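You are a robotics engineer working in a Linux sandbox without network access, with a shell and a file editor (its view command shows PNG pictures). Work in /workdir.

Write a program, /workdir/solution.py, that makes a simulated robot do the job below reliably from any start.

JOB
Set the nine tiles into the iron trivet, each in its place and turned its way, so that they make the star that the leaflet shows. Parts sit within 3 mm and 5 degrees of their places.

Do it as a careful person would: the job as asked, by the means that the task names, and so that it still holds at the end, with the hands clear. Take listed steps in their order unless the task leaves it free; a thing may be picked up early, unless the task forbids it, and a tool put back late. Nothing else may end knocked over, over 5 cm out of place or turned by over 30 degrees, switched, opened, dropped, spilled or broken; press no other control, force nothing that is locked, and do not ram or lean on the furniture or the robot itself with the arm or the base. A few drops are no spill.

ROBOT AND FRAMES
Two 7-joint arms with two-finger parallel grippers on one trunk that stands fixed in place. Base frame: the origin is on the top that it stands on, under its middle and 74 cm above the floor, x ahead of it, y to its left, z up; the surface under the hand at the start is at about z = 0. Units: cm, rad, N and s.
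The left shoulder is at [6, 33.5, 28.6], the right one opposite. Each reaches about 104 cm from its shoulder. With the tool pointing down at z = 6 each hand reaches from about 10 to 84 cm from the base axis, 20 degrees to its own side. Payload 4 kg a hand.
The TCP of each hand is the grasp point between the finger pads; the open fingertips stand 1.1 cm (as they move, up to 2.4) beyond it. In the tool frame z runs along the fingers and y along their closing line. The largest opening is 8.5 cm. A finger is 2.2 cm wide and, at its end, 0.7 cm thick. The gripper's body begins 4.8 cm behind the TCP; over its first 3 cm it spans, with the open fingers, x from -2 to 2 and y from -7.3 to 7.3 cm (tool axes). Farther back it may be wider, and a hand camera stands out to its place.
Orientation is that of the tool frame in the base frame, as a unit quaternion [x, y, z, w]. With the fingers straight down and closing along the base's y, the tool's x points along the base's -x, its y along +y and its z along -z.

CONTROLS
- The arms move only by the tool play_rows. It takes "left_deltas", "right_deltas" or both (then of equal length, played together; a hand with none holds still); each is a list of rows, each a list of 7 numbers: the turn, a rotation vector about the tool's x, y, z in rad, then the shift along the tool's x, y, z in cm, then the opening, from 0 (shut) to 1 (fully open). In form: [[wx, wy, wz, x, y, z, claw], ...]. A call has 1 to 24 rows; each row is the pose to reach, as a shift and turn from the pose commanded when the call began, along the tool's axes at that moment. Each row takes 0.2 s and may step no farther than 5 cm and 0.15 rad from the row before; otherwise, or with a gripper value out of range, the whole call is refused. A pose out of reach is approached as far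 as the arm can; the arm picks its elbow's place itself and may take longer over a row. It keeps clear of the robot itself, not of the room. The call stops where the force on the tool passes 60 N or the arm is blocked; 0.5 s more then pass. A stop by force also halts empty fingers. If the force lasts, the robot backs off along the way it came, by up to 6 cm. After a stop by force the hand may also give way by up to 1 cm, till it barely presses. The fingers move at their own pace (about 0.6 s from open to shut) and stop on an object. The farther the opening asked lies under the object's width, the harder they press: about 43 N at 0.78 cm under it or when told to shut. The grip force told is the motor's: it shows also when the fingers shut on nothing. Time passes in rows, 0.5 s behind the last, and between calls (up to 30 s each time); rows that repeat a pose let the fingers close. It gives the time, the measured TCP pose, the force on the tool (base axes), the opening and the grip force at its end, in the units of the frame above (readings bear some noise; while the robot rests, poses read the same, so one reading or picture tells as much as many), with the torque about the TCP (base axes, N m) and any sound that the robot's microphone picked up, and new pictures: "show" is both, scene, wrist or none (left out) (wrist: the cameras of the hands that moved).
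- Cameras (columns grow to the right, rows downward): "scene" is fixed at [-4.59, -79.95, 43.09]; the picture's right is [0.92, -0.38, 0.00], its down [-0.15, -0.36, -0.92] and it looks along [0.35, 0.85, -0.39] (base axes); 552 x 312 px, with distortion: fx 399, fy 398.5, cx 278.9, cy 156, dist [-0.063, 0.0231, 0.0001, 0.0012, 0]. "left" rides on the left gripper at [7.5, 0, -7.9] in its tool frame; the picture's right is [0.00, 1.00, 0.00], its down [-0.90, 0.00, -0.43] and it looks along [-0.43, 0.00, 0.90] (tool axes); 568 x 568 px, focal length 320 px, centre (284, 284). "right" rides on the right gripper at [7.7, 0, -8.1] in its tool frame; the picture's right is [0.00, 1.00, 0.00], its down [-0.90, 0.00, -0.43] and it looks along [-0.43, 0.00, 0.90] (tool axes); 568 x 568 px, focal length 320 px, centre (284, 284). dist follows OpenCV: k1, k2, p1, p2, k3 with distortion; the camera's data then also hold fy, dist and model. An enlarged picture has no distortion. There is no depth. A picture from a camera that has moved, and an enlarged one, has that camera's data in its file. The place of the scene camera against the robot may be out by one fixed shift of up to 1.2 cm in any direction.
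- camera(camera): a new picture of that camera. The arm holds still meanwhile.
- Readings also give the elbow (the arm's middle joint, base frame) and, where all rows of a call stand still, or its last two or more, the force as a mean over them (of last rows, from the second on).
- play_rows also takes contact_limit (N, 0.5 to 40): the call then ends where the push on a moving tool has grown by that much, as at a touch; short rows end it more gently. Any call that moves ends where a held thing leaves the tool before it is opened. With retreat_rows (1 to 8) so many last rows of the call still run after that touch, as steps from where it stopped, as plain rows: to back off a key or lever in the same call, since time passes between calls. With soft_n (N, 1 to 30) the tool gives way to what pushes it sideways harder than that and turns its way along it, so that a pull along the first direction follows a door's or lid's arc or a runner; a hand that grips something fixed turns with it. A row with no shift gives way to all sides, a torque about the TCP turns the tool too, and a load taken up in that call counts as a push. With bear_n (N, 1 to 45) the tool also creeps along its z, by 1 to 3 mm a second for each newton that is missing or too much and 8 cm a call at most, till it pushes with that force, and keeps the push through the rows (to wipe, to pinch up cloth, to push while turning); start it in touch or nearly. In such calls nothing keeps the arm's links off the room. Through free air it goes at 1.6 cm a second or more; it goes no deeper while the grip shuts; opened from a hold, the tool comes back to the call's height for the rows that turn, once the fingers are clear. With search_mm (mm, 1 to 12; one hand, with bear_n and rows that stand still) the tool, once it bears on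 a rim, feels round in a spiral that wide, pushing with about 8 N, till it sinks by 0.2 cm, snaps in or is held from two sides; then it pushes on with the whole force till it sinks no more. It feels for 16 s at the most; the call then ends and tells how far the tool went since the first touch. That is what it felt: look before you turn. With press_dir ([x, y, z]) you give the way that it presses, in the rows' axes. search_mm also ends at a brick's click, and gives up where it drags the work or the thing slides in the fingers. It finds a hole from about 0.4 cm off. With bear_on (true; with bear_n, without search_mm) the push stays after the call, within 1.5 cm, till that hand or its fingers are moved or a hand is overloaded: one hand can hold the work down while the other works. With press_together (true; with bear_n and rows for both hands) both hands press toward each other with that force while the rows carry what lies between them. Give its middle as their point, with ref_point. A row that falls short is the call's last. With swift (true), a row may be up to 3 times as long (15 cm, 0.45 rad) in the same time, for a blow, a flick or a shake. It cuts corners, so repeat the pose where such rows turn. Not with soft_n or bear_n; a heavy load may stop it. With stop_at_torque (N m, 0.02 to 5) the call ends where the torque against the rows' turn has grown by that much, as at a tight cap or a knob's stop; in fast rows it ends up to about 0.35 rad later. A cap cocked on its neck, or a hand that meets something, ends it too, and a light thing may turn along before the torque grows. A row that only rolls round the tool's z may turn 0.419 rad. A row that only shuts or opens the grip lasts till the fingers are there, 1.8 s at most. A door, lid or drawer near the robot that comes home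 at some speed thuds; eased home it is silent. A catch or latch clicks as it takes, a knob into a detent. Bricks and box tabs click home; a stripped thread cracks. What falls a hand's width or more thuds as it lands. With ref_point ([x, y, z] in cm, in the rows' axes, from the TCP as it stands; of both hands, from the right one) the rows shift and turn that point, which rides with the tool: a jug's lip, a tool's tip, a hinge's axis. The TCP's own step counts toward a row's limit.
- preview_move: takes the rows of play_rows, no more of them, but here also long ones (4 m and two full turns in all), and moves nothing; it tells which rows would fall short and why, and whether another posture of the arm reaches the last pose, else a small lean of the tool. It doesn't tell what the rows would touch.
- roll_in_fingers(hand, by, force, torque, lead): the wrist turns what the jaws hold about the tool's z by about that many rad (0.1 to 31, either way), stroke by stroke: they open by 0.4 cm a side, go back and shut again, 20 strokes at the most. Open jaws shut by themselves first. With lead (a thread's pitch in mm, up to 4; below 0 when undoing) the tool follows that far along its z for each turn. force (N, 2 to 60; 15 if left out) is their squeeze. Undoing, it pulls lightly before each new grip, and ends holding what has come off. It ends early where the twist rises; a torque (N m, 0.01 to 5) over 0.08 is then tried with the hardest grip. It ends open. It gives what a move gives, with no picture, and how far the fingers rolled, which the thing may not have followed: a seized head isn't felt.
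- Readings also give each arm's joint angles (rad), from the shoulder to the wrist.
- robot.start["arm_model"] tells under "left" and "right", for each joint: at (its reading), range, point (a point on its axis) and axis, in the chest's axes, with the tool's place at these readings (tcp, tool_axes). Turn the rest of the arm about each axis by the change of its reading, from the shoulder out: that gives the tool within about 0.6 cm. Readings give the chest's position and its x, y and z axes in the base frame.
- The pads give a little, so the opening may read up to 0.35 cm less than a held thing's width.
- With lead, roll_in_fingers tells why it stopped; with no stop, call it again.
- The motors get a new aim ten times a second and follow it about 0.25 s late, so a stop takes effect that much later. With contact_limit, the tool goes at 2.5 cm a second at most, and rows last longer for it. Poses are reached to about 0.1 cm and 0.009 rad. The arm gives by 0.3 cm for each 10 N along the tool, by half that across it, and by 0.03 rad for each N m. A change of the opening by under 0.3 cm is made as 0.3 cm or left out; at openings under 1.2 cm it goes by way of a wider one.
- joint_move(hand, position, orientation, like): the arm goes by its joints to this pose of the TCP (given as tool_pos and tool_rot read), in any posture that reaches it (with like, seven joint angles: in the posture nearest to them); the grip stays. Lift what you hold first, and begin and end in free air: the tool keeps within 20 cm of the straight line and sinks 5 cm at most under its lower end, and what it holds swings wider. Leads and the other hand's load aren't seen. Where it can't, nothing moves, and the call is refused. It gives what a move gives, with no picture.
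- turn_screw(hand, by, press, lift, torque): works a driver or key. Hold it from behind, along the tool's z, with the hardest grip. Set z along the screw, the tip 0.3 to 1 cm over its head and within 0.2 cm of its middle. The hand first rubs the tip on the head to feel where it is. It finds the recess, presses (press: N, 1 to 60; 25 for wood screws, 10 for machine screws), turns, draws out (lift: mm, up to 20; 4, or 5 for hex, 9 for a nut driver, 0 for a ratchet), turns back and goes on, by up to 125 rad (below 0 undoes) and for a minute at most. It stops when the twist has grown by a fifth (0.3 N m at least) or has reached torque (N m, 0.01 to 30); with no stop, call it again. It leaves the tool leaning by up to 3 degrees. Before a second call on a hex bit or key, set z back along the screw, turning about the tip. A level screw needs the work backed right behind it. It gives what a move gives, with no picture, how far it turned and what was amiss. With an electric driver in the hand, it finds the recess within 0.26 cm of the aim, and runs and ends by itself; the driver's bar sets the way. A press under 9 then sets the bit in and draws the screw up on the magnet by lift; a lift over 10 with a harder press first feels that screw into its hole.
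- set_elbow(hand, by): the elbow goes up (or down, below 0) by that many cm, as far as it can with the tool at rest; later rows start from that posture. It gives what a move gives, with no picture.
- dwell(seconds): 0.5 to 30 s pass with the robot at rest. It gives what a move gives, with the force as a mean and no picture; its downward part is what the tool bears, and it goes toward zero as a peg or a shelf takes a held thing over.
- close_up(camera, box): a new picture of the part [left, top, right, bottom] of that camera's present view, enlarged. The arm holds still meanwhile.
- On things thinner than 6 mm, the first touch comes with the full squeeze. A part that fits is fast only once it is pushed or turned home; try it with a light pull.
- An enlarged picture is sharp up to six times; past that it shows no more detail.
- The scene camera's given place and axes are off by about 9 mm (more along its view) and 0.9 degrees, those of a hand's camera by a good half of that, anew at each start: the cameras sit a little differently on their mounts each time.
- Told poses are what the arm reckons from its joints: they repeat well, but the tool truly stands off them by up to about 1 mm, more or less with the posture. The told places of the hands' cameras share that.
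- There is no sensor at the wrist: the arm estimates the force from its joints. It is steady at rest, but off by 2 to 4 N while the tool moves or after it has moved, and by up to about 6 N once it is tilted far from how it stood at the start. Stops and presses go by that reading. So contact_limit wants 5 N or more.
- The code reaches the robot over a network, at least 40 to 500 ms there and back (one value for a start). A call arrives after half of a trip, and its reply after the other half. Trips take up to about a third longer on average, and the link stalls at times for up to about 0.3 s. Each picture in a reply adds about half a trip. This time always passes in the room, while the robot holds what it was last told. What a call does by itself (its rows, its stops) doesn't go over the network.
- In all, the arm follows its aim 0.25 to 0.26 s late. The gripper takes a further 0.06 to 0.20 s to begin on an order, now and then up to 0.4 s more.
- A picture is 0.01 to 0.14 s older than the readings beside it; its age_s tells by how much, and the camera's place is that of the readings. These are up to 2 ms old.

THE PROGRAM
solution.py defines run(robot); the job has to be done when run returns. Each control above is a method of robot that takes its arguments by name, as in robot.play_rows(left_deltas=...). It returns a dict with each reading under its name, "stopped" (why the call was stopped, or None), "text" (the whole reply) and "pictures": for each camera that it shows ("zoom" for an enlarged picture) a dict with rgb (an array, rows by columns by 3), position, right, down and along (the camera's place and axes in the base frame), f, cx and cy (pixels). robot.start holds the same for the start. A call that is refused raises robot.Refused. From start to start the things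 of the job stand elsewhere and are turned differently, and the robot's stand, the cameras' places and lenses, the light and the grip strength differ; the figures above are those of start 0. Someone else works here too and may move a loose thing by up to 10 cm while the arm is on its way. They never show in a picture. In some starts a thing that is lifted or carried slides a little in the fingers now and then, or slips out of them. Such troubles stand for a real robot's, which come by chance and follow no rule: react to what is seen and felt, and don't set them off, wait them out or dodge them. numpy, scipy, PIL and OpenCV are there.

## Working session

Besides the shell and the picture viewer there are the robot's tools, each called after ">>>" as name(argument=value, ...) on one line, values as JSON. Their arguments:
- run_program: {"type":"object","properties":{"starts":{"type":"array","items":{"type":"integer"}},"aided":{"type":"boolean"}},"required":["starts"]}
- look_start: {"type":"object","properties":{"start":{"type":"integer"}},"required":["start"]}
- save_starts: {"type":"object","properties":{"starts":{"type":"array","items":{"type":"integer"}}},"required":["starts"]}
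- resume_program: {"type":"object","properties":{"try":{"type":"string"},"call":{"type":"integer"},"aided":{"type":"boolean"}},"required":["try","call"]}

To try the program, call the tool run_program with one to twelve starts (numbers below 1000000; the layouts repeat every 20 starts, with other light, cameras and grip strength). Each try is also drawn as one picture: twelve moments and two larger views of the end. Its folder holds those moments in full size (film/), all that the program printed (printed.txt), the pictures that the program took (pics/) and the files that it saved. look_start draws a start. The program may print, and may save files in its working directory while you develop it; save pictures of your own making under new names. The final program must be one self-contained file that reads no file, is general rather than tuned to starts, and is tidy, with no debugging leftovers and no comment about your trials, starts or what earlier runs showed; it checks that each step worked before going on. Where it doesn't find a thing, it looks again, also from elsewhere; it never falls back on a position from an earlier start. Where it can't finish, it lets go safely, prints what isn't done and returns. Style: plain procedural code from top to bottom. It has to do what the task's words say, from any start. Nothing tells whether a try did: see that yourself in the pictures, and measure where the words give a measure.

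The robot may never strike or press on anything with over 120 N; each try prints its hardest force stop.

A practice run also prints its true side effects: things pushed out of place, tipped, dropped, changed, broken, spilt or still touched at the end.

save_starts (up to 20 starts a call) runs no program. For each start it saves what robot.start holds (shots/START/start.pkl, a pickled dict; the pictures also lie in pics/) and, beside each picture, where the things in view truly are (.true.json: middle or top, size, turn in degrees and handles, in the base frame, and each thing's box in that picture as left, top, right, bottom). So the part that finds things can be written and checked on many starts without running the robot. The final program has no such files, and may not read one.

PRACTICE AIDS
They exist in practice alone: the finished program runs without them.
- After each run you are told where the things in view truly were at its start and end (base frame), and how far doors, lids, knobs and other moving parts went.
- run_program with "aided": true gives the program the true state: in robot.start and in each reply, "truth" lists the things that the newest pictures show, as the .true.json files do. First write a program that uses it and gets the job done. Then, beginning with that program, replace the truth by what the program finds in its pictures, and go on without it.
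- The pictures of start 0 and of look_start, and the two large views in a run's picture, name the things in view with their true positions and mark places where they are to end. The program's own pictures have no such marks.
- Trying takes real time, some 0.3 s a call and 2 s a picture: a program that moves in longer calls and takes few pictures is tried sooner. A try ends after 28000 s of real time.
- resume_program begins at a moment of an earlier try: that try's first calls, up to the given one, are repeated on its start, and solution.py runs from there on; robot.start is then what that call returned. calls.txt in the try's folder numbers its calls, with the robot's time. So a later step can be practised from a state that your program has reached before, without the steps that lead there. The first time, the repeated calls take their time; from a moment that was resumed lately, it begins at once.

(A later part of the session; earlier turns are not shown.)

```bash
cd /workdir/dev && cat build.sh && wc -l p1_head.py p2a.py p2b.py p3_motion.py p4_task.py hooks.py; cat p1_head.py p2a.py
```

```text
#!/bin/bash
cd /workdir/dev
python - "$@" <<'PY'
import sys
parts=[open(f).read().strip('\n') for f in ('p1_head.py','p2a.py','p2b.py','p3_motion.py','p4_task.py')]
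s='\n\n\n'.join(parts)+'\n'
for extra in sys.argv[1:]: s+=open(extra).read()
open('/workdir/solution.py','w').write(s); compile(s,'solution','exec'); print(len(s.splitlines()),'lines')
PY
  137 p1_head.py
  253 p2a.py
  225 p2b.py
  210 p3_motion.py
  476 p4_task.py
   61 hooks.py
 1362 total
"""Sets the nine tiles into the iron trivet so that they make the star on the leaflet.

Units are cm and rad, and poses are 4 x 4 matrices. A tile's frame lies in the middle of its
top face, with the coloured corner toward +x +y. The trivet's frame lies on the table under
its middle, the leaflet's under the middle of its lower edge with x pointing behind the sheet.
"""
import itertools

import cv2
import numpy as np
from scipy.spatial.transform import Rotation

# The things of the job.
TILE, TILE_THICK, FACE = 4.8, 1.5, 4.77
TILE_COUNT = {"yellow": 1, "red": 4, "blue": 4}
TRIVET, RIM, FLOOR, FEET = 20.9, 1.7, 1.1, 0.4
POCKET, SPACING = 5.05, 6.6
BOARD = 0.8
LEAFLET_WIDTH, LEAFLET_HEIGHT, LEAFLET_DEPTH, LEAFLET_LEAN = 42.0, 26.5, 19.3, np.radians(30)
PRINT, PRINT_PLACE = 9.0, (7.0, -15.1, 0.4)    # the star seen from above: size, up and across the sheet

# How the colours are told: weights for the logarithms of red, green and blue with the levels
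# that are tried, and weights for red, green and blue themselves across an edge.
HUES = {"red": (1, -2, 1), "blue": (-1, 0, 1), "yellow": (-1, 2, -1)}
HUE_LEVELS = {"red": (-0.02, 0.1, 0.3, 0.7), "blue": (-0.05, 0.12, 0.35, 0.6),
              "yellow": (0.12, 0.2, 0.3, 0.42, 0.56, 0.75, 1.0)}
TINTS = {"red": (0.7, -1.4, 0.7), "blue": (-1, 0, 1), "yellow": (0, 1, -1)}
DARKER = (-0.6, -0.4, 0)

# The pockets (away from the reader, to the reader's left) in the order of the leaflet's steps.
STEPS = [(0, 0), (1, 0), (0, 1), (0, -1), (-1, 0), (1, 1), (1, -1), (-1, 1), (-1, -1)]

# The hands.
SIDES = {"left": 1, "right": -1}
FULL_OPENING = 8.5
WIDE, NARROW, RELEASE, SQUEEZE = 6.6, 5.7, 5.45, 3.8
FINGER_HALF, FINGER_THICK = 1.1, 0.75
TIP = 2.1       # how far the fingertips stand beyond the TCP while they hold a tile
BITE = 0.85     # how far the fingertips reach down a tile's sides
WRIST, FOREARM, UPPER_ARM = 31.0, 31.4, 42.1    # from the TCP back to wrist, elbow and shoulder
NEAR, FAR = 25.2, 71.5    # the usable distances from shoulder to wrist
LEANS = (0, 0.1, -0.1, 0.2, -0.2, 0.3, -0.3, 0.4, -0.4, 0.5, -0.5)    # of the hand over a tile
TOUCH = 12.0    # the push, in N, at which a guarded move ends
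LOOK, HOVER, CROSS = 3.4, 1.8, 7.2    # heights over a tile, over its seat, and of the TCP on its way
HAND_BALLS = np.array([    # x, y, z and radius of balls that cover a hand, in the tool frame
    [0, 3.7, 0.8, 1.5], [0, -3.7, 0.8, 1.5], [0, 4.6, -2.5, 2.3], [0, -4.6, -2.5, 2.3],
    [0, 5.0, -5.8, 2.6], [0, -5.0, -5.8, 2.6], [8.0, 0, -8.6, 2.4], [-4.2, 0, -9.0, 2.6],
    [0, 0, -10.5, 4.5], [0, 0, -17, 4.8], [0, 0, -24, 4.8], [0, 0, -31, 6.0], [0, 0, 2.0, 2.9]])

UP = np.array([0.0, 0.0, 1.0])
DOWNWARD = np.diag([-1.0, 1.0, -1.0, 1.0])
SQUARE = np.array([[1, 1], [-1, 1], [-1, -1], [1, -1]], float)
TILE_BOX = ((-TILE / 2, -TILE / 2, -TILE_THICK), (TILE / 2, TILE / 2, 0))
TRIVET_BOX = ((-TRIVET / 2, -TRIVET / 2, 0), (TRIVET / 2, TRIVET / 2, RIM))


# ---------------------------------------------------------------- geometry

def pose(turn=(0, 0, 0), place=(0, 0, 0)):
    result = np.eye(4)
    result[:3, :3] = cv2.Rodrigues(np.array(turn, float))[0]
    result[:3, 3] = place
    return result


def shifted(frame, by):
    return pose(place=by) @ frame


def apply(frame, points):
    return np.asarray(points, float) @ frame[:3, :3].T + frame[:3, 3]


def inverse(frame):
    return np.linalg.inv(frame)


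def turn_of(frame):
    return Rotation.from_matrix(frame[:3, :3]).as_rotvec()


def yaw_of(frame):
    return np.arctan2(frame[1, 0] - frame[0, 1], frame[0, 0] + frame[1, 1])


def tilt_of(frame):
    return np.arccos(min(1.0, frame[2, 2]))


def wrap(angle, period=2 * np.pi):
    return (angle + period / 2) % period - period / 2


def apart(first, second):
    """The distance and the angle between two poses."""
    between = inverse(first) @ second
    return np.linalg.norm(between[:3, 3]), np.linalg.norm(turn_of(between))


def upright(frame):
    """The frame stood level on the table."""
    return pose((0, 0, yaw_of(frame)), (*frame[:2, 3], 0))


def squared_to(frame, like):
    """The frame turned by quarter turns about its z so that it comes nearest to another."""
    quarters = np.round(wrap(yaw_of(like) - yaw_of(frame)) / (np.pi / 2))
    return frame @ pose((0, 0, quarters * np.pi / 2))


def box_corners(low, high):
    return np.array(list(itertools.product(*zip(low, high))), float)


def box_distance(frame, low, high, points):
    """The distance of points from a box, negative inside it."""
    local = apply(inverse(frame), points)
    beyond = np.maximum(np.array(low) - local, local - np.array(high))
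    return np.linalg.norm(np.maximum(beyond, 0), axis=-1) + np.minimum(beyond.max(-1), 0)


def tool_pose(stance):
    """The tool pose for a stance: x, y, z, lean about x, lean about y, heading of the camera."""
    return pose((*stance[3:5], 0), stance[:3]) @ pose((0, 0, stance[5])) @ DOWNWARD


def stance_of(tool):
    hand = tool @ DOWNWARD
    lean = np.cross(UP, hand[:3, 2]) / np.sinc(tilt_of(hand) / np.pi)
    return np.array([*tool[:3, 3], *lean[:2], yaw_of(hand)])


def sheet_of(leaflet):
    """The frame with x up the leaflet's sheet and z out of it."""
    return leaflet @ pose((0, LEAFLET_LEAN - np.pi / 2, 0))


# ---------------------------------------------------------------- pictures and edges

def make_view(job, hand, picture):
    told = np.eye(4)
    told[:3] = np.transpose([picture[key] for key in ("right", "down", "along", "position")])
    view = {"hand": hand, "told": told, "tool": tool_now(job, hand),
            "opening": job["reading"][hand + "_gripper_width"], "f": picture["f"],
            "centre": np.array([picture["cx"], picture["cy"]]) - 0.5,
            "rgb": cv2.GaussianBlur(picture["rgb"].astype(np.float32), (0, 0), 0.7)}
    return remounted(job, view)


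def remounted(job, view):
    """The view with the camera's corrected pose and a mask of what the hand leaves clear."""
    view = {**view, "eye": view["told"] @ job["mount"][view["hand"]]}
    view["clear"] = np.ones(view["rgb"].shape[:2], np.float32)
    inner = view["opening"] / 2 - 0.15
    parts = [((-1.2, inner, -2.6), (1.2, inner + 1.2, 2.3)),
             ((-1.7, inner - 0.3, -6.0), (1.7, inner + 2.6, -2.0)),
             ((-2.2, 0, -7.0), (2.2, 8.0, -4.9))]
    for (low, high), way in itertools.product(parts, (1, -1)):
        cover(view, view["clear"], apply(view["tool"], box_corners(low, high) * (1, way, 1)))
    return view


def project(view, points):
    local = apply(inverse(view["eye"]), points)
    return local[..., :2] / np.maximum(local[..., 2:], 0.5) * view["f"] + view["centre"]


def on_level(view, pixels, height):
    """The points at a height that are seen at these pixels."""
    flat = (np.asarray(pixels, float) - view["centre"]) / view["f"]
    rays = np.insert(flat, 2, 1, axis=-1) @ view["eye"][:3, :3].T
    return view["eye"][:3, 3] + rays * (height - view["eye"][2, 3]) / np.minimum(rays[..., 2:], -0.1)


def cover(view, mask, points):
    """Clears the part of a mask that the hull of these points hides."""
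    cv2.fillConvexPoly(mask, cv2.convexHull(np.int32(np.round(project(view, points)))), 0)


def sample(image, pixels):
    flat = np.float32(pixels).reshape(-1, pixels.shape[-2], 2)
    values = cv2.remap(image, flat, None, cv2.INTER_LINEAR)
    return values.reshape(pixels.shape[:-1] + image.shape[2:])


def pieces(start, end, count, trim, tint=(0, 0, 0)):
    """Cuts an edge into rows of start, end and tint. Toward the edge's left, the sum of
    red, green and blue weighted by the tint must rise; with no tint, any change counts."""
    start, end = np.array(start, float), np.array(end, float)
    spare = (end - start) * trim / np.linalg.norm(end - start)
    cuts = np.linspace(start + spare, end - spare, count + 1)
    return [np.array([first, second, tint]) for first, second in zip(cuts, cuts[1:])]


def edge_profiles(view, frame, edges, reach):
    """How strong an edge shows at each half pixel across these pieces, and which are in sight."""
    ends = project(view, apply(frame, edges[:, :2]))
    along = ends[:, 1] - ends[:, 0]
    normals = along[:, ::-1] * (1, -1) / (np.linalg.norm(along, axis=1, keepdims=True) + 1e-9)
    offsets = np.arange(-reach, reach + 0.1, 0.5)
    middles = ends[:, None, 0] + along[:, None] * np.linspace(0.06, 0.94, 8)[:, None]
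    across = np.arange(-reach - 1, reach + 1.1, 0.5)
    grid = middles[:, None] + across[:, None, None] * normals[:, None, None]
    colours = sample(view["rgb"], grid).mean(2)
    colours = (colours / (colours.max((1, 2), keepdims=True) + 12)) ** 1.4
    clear = sample(view["clear"], grid).min(2) > 0.99
    slope = colours[:, 4:] - colours[:, :-4]
    tints = edges[:, None, 2]
    strength = np.where(tints.any(-1), np.sum(slope * tints, -1), np.linalg.norm(slope, axis=-1))
    strength *= clear[:, 4:] & clear[:, :-4]
    return ends.mean(1), normals, offsets, strength, clear[:, len(across) // 2]


def find_edges(view, frame, edges, reach):
    """For each piece: its middle, the line on which the picture shows it, and a weight."""
    middles, normals, offsets, strength, seen = edge_profiles(view, frame, edges, reach + 1)
    before, here, after = strength[:, :-2], strength[:, 1:-1], strength[:, 2:]
    peaks = here * ((here > before) & (here >= after) & (before * after != 0))
    best = np.argmax(peaks * np.exp(-(offsets[1:-1] / reach) ** 2), axis=1)
    before, here, after, peak = (values[np.arange(len(edges)), best]
                                 for values in (before, here, after, peaks))
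    offset = offsets[best + 1] + 0.25 * (after - before) / np.maximum(2 * here - before - after, 1e-6)
    return {"points": edges[:, :2].mean(1), "normals": normals, "seen": seen,
            "levels": np.sum(middles * normals, 1) + offset,
            "weights": np.clip((peak - 0.015) / 0.1, 0, 1) * seen}


def edge_misses(view, frame, found):
    pixels = project(view, apply(frame, found["points"]))
    return np.sum(pixels * found["normals"], 1) - found["levels"]


def solve(misses, weights, spreads, values, slack):
    """Robust least squares for values that are expected within their spreads of zero."""
    for _ in range(3):
        now = misses(values)
        slopes = np.transpose([(misses(values + step) - now) / 1e-4
                               for step in 1e-4 * np.eye(len(values))])
        weighted = slopes.T * weights / (1 + (now / slack) ** 2) / 0.8 ** 2
        values = values - np.linalg.solve(weighted @ slopes + np.diag(1 / np.square(spreads)),
                                          weighted @ now + values / np.square(spreads))
    return values


def fit_edges(view, guess, spreads, stages):
    """Refines a pose till the model's edges lie on the picture's, and tells which pieces agree.
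    The spreads say how far it may be turned about and shifted along its own axes; each stage
    names the pieces to use and how many pixels away they are looked for."""
    def moved(values):
        return guess @ pose(values[:3], values[3:])

    values = np.zeros(6)
    for edges, reach in stages:
        found = find_edges(view, moved(values), edges, reach)
        values = solve(lambda trial: edge_misses(view, moved(trial), found), found["weights"],
                       spreads, values, reach / 3)
    found["agree"] = (abs(edge_misses(view, moved(values), found)) < 1.2) & (found["weights"] > 0.2)
    return moved(values), found


def agreement(found):
    """The share of the edges found that lie where the model has them."""
    return np.sum(found["agree"] * found["weights"]) / (np.sum(found["weights"]) + 1e-6)


def square_edges(middle, side, height, count, trim, tint):
    """The pieces of a level square's four sides, with its inside to their left."""
    corners = np.c_[middle + SQUARE * side / 2, np.full(4, height)]
    return np.array([piece for first, second in zip(corners, np.roll(corners, -1, axis=0))
                     for piece in pieces(first, second, count, trim, tint)])


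def faces_camera(view, frame, edges):
    """For level pieces, whether the camera stands on their outer side."""
    along = edges[:, 1] - edges[:, 0]
    toward = apply(inverse(frame), view["eye"][:3, 3]) - edges[:, 0]
    return np.cross(along, toward)[:, 2] < 0


# ---------------------------------------------------------------- seeing the trivet

def trivet_outline(view, trivet):
    """The trivet's outline against the table: top edges, and lower ones on the camera's side."""
    edges = square_edges((0, 0), TRIVET, RIM, 8, 0.5, DARKER)
    edges[faces_camera(view, trivet, edges), :2, 2] = FEET
    return edges


def trivet_details(view, trivet, filled):
    """The trivet's sharp edges: its top outline, its empty pockets and the tiles in the others."""
    outline = square_edges((0, 0), TRIVET, RIM, 8, 0.5, DARKER)
    edges = [outline[~faces_camera(view, trivet, outline)]]
    for step in STEPS:
        middle = np.array(step) * SPACING
        if step in filled:
            top = square_edges(middle, TILE, FLOOR + TILE_THICK, 2, 0.5, np.negative(DARKER))
            edges.append(top[~faces_camera(view, trivet, top)])
        else:
            edges.append(square_edges(middle, POCKET, RIM, 2, 0.5, np.multiply(DARKER, 0.4)))
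    return np.concatenate(edges)


def trivet_guesses(view):
    """Poses at which a dark square frame of the trivet's size stands out from the table."""
    line = np.arange(-44, 44.1, 0.4)
    middle = on_level(view, view["centre"], RIM)
    ground = middle + np.dstack([*np.meshgrid(line, line), np.zeros((len(line), len(line)))])
    pixels = project(view, ground)
    clear = np.float32(sample(view["clear"], pixels) > 0.99)
    red = sample(view["rgb"], pixels)[..., 0]
    light = np.clip(np.log((red + 5) / np.percentile(red[clear > 0], 80)), -1.1, -0.3) * clear
    x, y = np.meshgrid(*[line[abs(line) < 17]] * 2)
    guesses = []
    for yaw in np.radians(np.arange(0, 90, 5)):
        out = np.maximum(abs(x * np.cos(yaw) + y * np.sin(yaw)),
                         abs(y * np.cos(yaw) - x * np.sin(yaw))) - TRIVET / 2
        means = []
        for band in (np.float32(abs(out - 0.9) < 0.6), np.float32(abs(out + 0.8) < 0.6)):
            share = cv2.filter2D(clear, -1, band / band.sum(), borderType=cv2.BORDER_CONSTANT)
            total = cv2.filter2D(light, -1, band / band.sum(), borderType=cv2.BORDER_CONSTANT)
            means.append(total / np.maximum(share, 0.01))
        score = (means[0] - means[1]) * np.clip(share / 0.3 - 1.5, 0, 1)
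        row, column = np.unravel_index(np.argmax(score), score.shape)
        guesses.append((score[row, column], pose((0, 0, yaw), (*ground[row, column, :2], 0))))
    return [frame for _, frame in sorted(guesses, key=lambda guess: -guess[0])[:3]]


def outline_shows(view, trivet):
    """For each side of the trivet, how many pieces are in sight, and how many of these have
    dark iron inside them and the light table outside."""
    middles = trivet_outline(view, trivet)[:, :2].mean(1)
    inner, outer = (project(view, apply(trivet, middles * (by, by, 1))) for by in (0.95, 1.07))
    seen = (sample(view["clear"], inner) > 0.99) & (sample(view["clear"], outer) > 0.99)
    shown = sample(view["rgb"], outer)[:, 0] > 1.35 * sample(view["rgb"], inner)[:, 0] + 6
    return seen.reshape(4, -1).sum(1), (seen & shown).reshape(4, -1).sum(1)


def find_trivet(job, view):
    """The trivet's pose from a view of most of its outline, or None."""
    for guess in trivet_guesses(view):
        if job["trivet"] is not None:
            guess = squared_to(guess, job["trivet"])
        outline, details = trivet_outline(view, guess), trivet_details(view, guess, job["done"])
        stages = [(outline, 30), (outline, 16), (outline, 8), (details, 4), (details, 3)]
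        trivet, found = fit_edges(view, guess, (0.02, 0.02, 0.1, 1.5, 1.5, 1.0), stages)
        seen, shown = outline_shows(view, trivet)
        if (np.sort(shown)[1] >= 3 and shown.sum() >= max(16, 0.7 * seen.sum())
                and agreement(found) > 0.7):
            return trivet
    return None


def track_trivet(job, view, just_set=()):
    """The trivet's pose in a close view, or None if it isn't about where it was."""
    details = trivet_details(view, job["trivet"], [*job["done"], *just_set])
    trivet, found = fit_edges(view, job["trivet"], (0.004, 0.004, 0.012, 0.15, 0.15, 0.1),
                              [(details, reach) for reach in (9, 6, 4, 3)])
    found = find_edges(view, trivet, details, 6)
    found["agree"] = (abs(edge_misses(view, trivet, found)) < 3.5) & (found["weights"] > 0.2)
    lengthwise = abs(details[:, 1, 0] - details[:, 0, 0]) > 0.1
    fits = all(found["agree"][way].sum() >= 0.5 * found["seen"][way].sum()
               for way in (lengthwise, ~lengthwise))
    near = apart(trivet, job["trivet"])[0] < 0.6
    return trivet if fits and near and found["agree"].sum() >= 5 else None


def fit_mount(views, sightings):
    """The correction of a camera's told pose, and the trivet's pose, that explain where these
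    views show the empty trivet; None if there are none that do."""
    def unpack(values):
        return (pose(values[:3], values[3:6]),
                upright(sightings[-1]) @ pose((0, 0, values[6]), (*values[7:], 0)))

    def misses(values):
        mount, trivet = unpack(values)
        return np.concatenate([edge_misses({**view, "eye": view["told"] @ mount}, trivet, found)
                               for view, found in zip(views, founds)])

    frames = [squared_to(frame, sightings[-1]) for frame in sightings]
    founds = [find_edges(view, frame, trivet_details(view, frame, []), 3)
              for view, frame in zip(views, frames)]
    weights = np.concatenate([found["weights"] for found in founds])
    values = np.zeros(9)
    for slack in (20, 4, 1):
        values = solve(misses, weights, (0.01, 0.01, 0.01, 0.5, 0.5, 1.0, 0.1, 2, 2), values, slack)
    if np.average(abs(misses(values)) < 1.5, weights=weights) < 0.8:
        return None
    return unpack(values)
```

```bash
cd /workdir/dev && cat p2b.py
```

```text
# ---------------------------------------------------------------- seeing tiles

def hue(rgb, colour):
    """How much of a colour there is, whatever the brightness."""
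    return np.log(rgb + 10) @ np.float32(HUES[colour])


def patches(view, colour):
    """The outlines of the patches of a colour, taken at several strengths."""
    strength = cv2.GaussianBlur(hue(view["rgb"], colour), (0, 0), 0.8)
    for level in HUE_LEVELS[colour]:
        mask = np.uint8((strength > level) & (view["clear"] > 0))
        mask = cv2.morphologyEx(mask, cv2.MORPH_OPEN, np.ones((3, 3), np.uint8))
        for contour in cv2.findContours(mask, cv2.RETR_LIST, cv2.CHAIN_APPROX_SIMPLE)[0]:
            if cv2.contourArea(contour, oriented=True) < -30:
                yield contour[:, 0]


def coloured_part(colour):
    corners = SQUARE if colour == "yellow" else SQUARE[[0, 1, 3]]
    return np.c_[corners * FACE / 2, np.zeros(len(corners))]


def tile_edges(colour):
    """The pieces of the edges round a tile's coloured part, and then round its white part."""
    if colour == "yellow":
        return square_edges((0, 0), FACE, 0, 4, 0.5, TINTS[colour])
    corner, left, right = coloured_part(colour)
    sides = [(corner, left, TINTS[colour]), (right, corner, TINTS[colour]),
             (left, right, (0, -1, 0)), (left, -corner, (0, 0, 0)), (-corner, right, (0, 0, 0))]
    return np.concatenate([pieces(start, end, 4, 0.5, tint) for start, end, tint in sides])


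def tile_guess(view, colour, patch):
    """The pose of a level tile on a board whose coloured part is this patch, or None."""
    outline = np.float32(on_level(view, patch, BOARD + TILE_THICK)[:, :2])
    model = coloured_part(colour)
    area = cv2.contourArea(outline)
    if not 0.4 < area / cv2.contourArea(np.float32(model[:, :2])) < 1.9:
        return None
    if colour == "yellow":
        corners = cv2.boxPoints(cv2.minAreaRect(outline))
    else:
        first = outline[np.argmax(np.linalg.norm(outline - outline.mean(0), axis=1))]
        second = outline[np.argmax(np.linalg.norm(outline - first, axis=1))]
        third = outline[np.argmax(abs((outline - first) @ ((second - first)[::-1] * (1, -1))))]
        corners = np.array([first, second, third])
    size = cv2.contourArea(corners, oriented=True)
    if not 0.6 * abs(size) < area < 1.5 * abs(size):
        return None
    corners = corners[::int(np.sign(size))] @ (1, 1j)
    corners = np.roll(corners, -np.argmax(abs(np.roll(corners, 1) - np.roll(corners, -1))))
    turn, middle = np.polyfit(model @ (1, 1j, 0), corners, 1)
    return pose((0, 0, np.angle(turn)), (middle.real, middle.imag, BOARD + TILE_THICK))


def fit_tile(view, colour, guess, spreads):
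    """A tile's pose from a guess and how well it fits, which is 0 if the tile isn't there."""
    scale = view["f"] / np.linalg.norm(guess[:3, 3] - view["eye"][:3, 3])
    reach = max(round(0.6 * scale), 5)
    edges = tile_edges(colour)
    coloured = edges[:4 * len(coloured_part(colour))]
    best = (guess, 0)
    for first in ([(coloured, reach), (coloured, reach // 2)], [(edges, max(reach // 2, 4))]):
        frame, found = fit_edges(view, guess, spreads, first + [(edges, 4), (edges, 3)])
        sides = found["agree"][:len(coloured)].reshape(-1, 4).sum(1)
        quality = np.mean(found["weights"] ** 0.5 / (1 + edge_misses(view, frame, found) ** 2))
        if (quality > max(best[1], 0.5) and sides.min() > 0 and found["agree"].mean() > 0.55
                and has_colours(view, colour, frame)):
            best = (frame, quality)
    return best


def has_colours(view, colour, frame):
    """Whether the picture shows a tile's colour where the pose has it, and only there."""
    corners = coloured_part(colour)
    inside = corners.mean(0) + 0.6 * (corners - corners.mean(0))
    outside = 1.45 * corners if colour == "yellow" else -inside
    inner, outer = (sample(view["rgb"], project(view, apply(frame, points)))
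                    for points in (inside, outside))
    strength = np.median(hue(inner, colour))
    return (strength > max(HUE_LEVELS[colour][0], np.median(hue(outer, colour)) + 0.12)
            and (colour != "red" or np.median(hue(inner, "blue")) < 0))


def on_leaflet(job, view, point):
    """Whether the line of sight to a point passes through the leaflet."""
    eye, end = apply(inverse(sheet_of(job["leaflet"])), [view["eye"][:3, 3], point])
    share = eye[2] / (eye[2] - end[2])
    up, across, _ = eye + share * (end - eye)
    return (0 < share < 1.2 and abs(across) < LEAFLET_WIDTH / 2
            and 0 < up * np.cos(LEAFLET_LEAN) < LEAFLET_HEIGHT)


def measure_tile(view, colour, guess):
    """The pose of a lying tile near a guess and how well it fits. A level pose is preferred."""
    level = pose((0, 0, yaw_of(guess)), guess[:3, 3])
    flat, flat_fit = fit_tile(view, colour, level, (0.002, 0.002, 0.3, 2, 2, 0.5))
    tilted, tilted_fit = fit_tile(view, colour, guess, (0.15, 0.15, 0.3, 2, 2, 0.5))
    return (flat, 1.1 * flat_fit) if 1.1 * flat_fit >= tilted_fit else (tilted, tilted_fit)


def find_tiles(job, view):
    """The colours and poses of the tiles that a view shows."""
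    guesses = [(tile["colour"], tile["pose"]) for tile in job["tiles"]]
    guesses += [(colour, tile_guess(view, colour, patch))
                for colour in TILE_COUNT for patch in patches(view, colour)]
    fits = []
    for colour, guess in guesses:
        if guess is None or not in_sight(view, guess) or on_leaflet(job, view, guess[:3, 3]):
            continue
        frame, quality = measure_tile(view, colour, guess)
        if quality > 0.64 and 0.8 < frame[2, 3] < 5 and tilt_of(frame) < 0.8:
            fits.append((quality, colour, frame))
    tiles = []
    for _, colour, frame in sorted(fits, key=lambda fit: -fit[0]):
        if all(apart(frame, other)[0] > 2.5 for _, other in tiles):
            tiles.append((colour, frame))
    return tiles


def in_sight(view, frame):
    """Whether a tile at this pose would show with most of its top face."""
    corners = apply(frame, coloured_part("yellow") * 0.7)
    return sample(view["clear"], project(view, corners)).min() > 0.99


def fit_held_tile(view, colour, held):
    """The held tile's pose in the tool frame, or None. It may have slid between the pads."""
    view = {**view, "clear": np.ones_like(view["clear"])}
    closing = abs(held[1, :3]) > 0.5
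    slides = [(0, 0, 0.1)] + list(itertools.product((0, 0.8, -0.8), (0, 0.6), [1]))
    fits = []
    for aside, out, loose in slides:
        spreads = (*np.where(closing, 0.15 * loose, 0.015), *np.where(closing, 0.2, 0.8 * loose))
        guess = view["tool"] @ shifted(held, (aside, 0, out))
        frame, quality = fit_tile(view, colour, guess, spreads)
        frame = inverse(view["tool"]) @ frame
        fits.append((quality * (1 - 0.05 * loose - 0.1 * apart(frame, held)[0]), frame))
    quality, frame = max(fits, key=lambda fit: fit[0])
    return frame if quality > 0 else None


def without_held_tile(view, held):
    view = {**view, "clear": view["clear"].copy()}
    cover(view, view["clear"], apply(view["tool"] @ held, box_corners(*TILE_BOX) * 1.04))
    return view


def is_seated(job, view, step):
    """Whether this step's tile lies flat on the floor of its pocket; None if it doesn't show."""
    goal = seat(job, step)
    frame, quality = measure_tile(view, job["star"][step][0], goal)
    if quality < 0.64:
        return None
    off = inverse(goal) @ frame
    return bool(np.linalg.norm(off[:2, 3]) < 0.3 and abs(off[2, 3]) < 0.35
                and tilt_of(off) < 0.07 and abs(yaw_of(off)) < 0.06)


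# ---------------------------------------------------------------- reading the leaflet

def on_print(points):
    """Points given on the trivet, as they lie in the leaflet's print of it."""
    flat = np.insert(np.asarray(points, float)[..., :2], 2, 0, axis=-1)
    return apply(sheet_of(np.eye(4)), flat * PRINT / TRIVET + PRINT_PLACE)


def leaflet_guesses(view):
    """Poses of the leaflet that put the print's dark grid round a yellow patch."""
    cells = on_print(np.array(STEPS)[:, None] * SPACING + SQUARE * TILE / 4).reshape(-1, 3)
    grid = on_print([(x * SPACING / 2 * 0.98, y * SPACING / 2 * 0.98) for x in range(-3, 4)
                     for y in range(-3, 4) if x % 2 or y % 2])
    middle = on_print((0, 0))
    turns = np.array([pose((0, 0, yaw))[:3, :3] for yaw in np.radians(np.arange(0, 360, 4))])
    light = np.log(view["rgb"].max(2) + 10)
    guesses = []
    for patch in patches(view, "yellow"):
        outline = np.float32(on_level(view, patch, middle[2]))
        if 0.7 < cv2.contourArea(outline[:, :2].copy()) < 12:
            place = (outline.min(0) + outline.max(0)) / 2
            bright, dark = (sample(light, project(view, place + (points - middle) @ turns.transpose(0, 2, 1)))
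                            for points in (cells, grid))
            scores = np.percentile(bright, 25, axis=1) - np.percentile(dark, 75, axis=1)
            for index in np.nonzero((scores > 0.2) & (scores >= np.roll(scores, 1))
                                    & (scores >= np.roll(scores, -1)))[0]:
                frame = pose(place=place - turns[index] @ middle)
                frame[:3, :3] = turns[index]
                guesses.append((scores[index], frame))
    return [frame for _, frame in sorted(guesses, key=lambda guess: -guess[0])[:12]]


def read_star(view, leaflet):
    """For each pocket the colour and the turn of the tile that the print shows in it."""
    toward_sides = (SQUARE + np.roll(SQUARE, 1, axis=0)) * 0.15 * TILE
    star = {}
    for step in STEPS:
        spots = on_print(np.array(step) * SPACING + toward_sides)
        rgb = sample(view["rgb"], project(view, apply(leaflet, spots)))
        choices = [(hue(rgb, "yellow").min() - 0.2, "yellow", 0)]
        for colour, corner in itertools.product(("red", "blue"), range(4)):
            strength = np.roll(hue(rgb, colour), -corner)
            choices.append((strength[:2].min() - max(*strength[2:], 0), colour, corner))
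        strength, colour, corner = max(choices)
        star[step] = (colour if strength > 0.2 else None, corner * np.pi / 2)
    return star


def find_leaflet(view):
    """The leaflet's pose and the star that it shows, or None."""
    border = square_edges((0, 0), TRIVET, 0, 4, 1.0, DARKER)
    border[:, :2] = on_print(border[:, :2])
    foot = pieces((0.1, LEAFLET_WIDTH / 2, 0.2), (0.1, -LEAFLET_WIDTH / 2, 0.2), 12, 1, (-1, 0, 1))
    edges = np.concatenate([border, foot])
    for guess in leaflet_guesses(view):
        leaflet, found = fit_edges(view, guess, (0.01, 0.01, 0.15, 1.5, 1.5, 1.0),
                                   [(border, 4), (edges, 10), (edges, 5), (edges, 3)])
        star = read_star(view, leaflet)
        colours = [colour for colour, _ in star.values()]
        if (found["agree"][:len(border)].sum() >= 10 and found["agree"][len(border):].sum() >= 3
                and all(colours.count(colour) == TILE_COUNT[colour] for colour in TILE_COUNT)):
            return upright(leaflet), star
    return None
```

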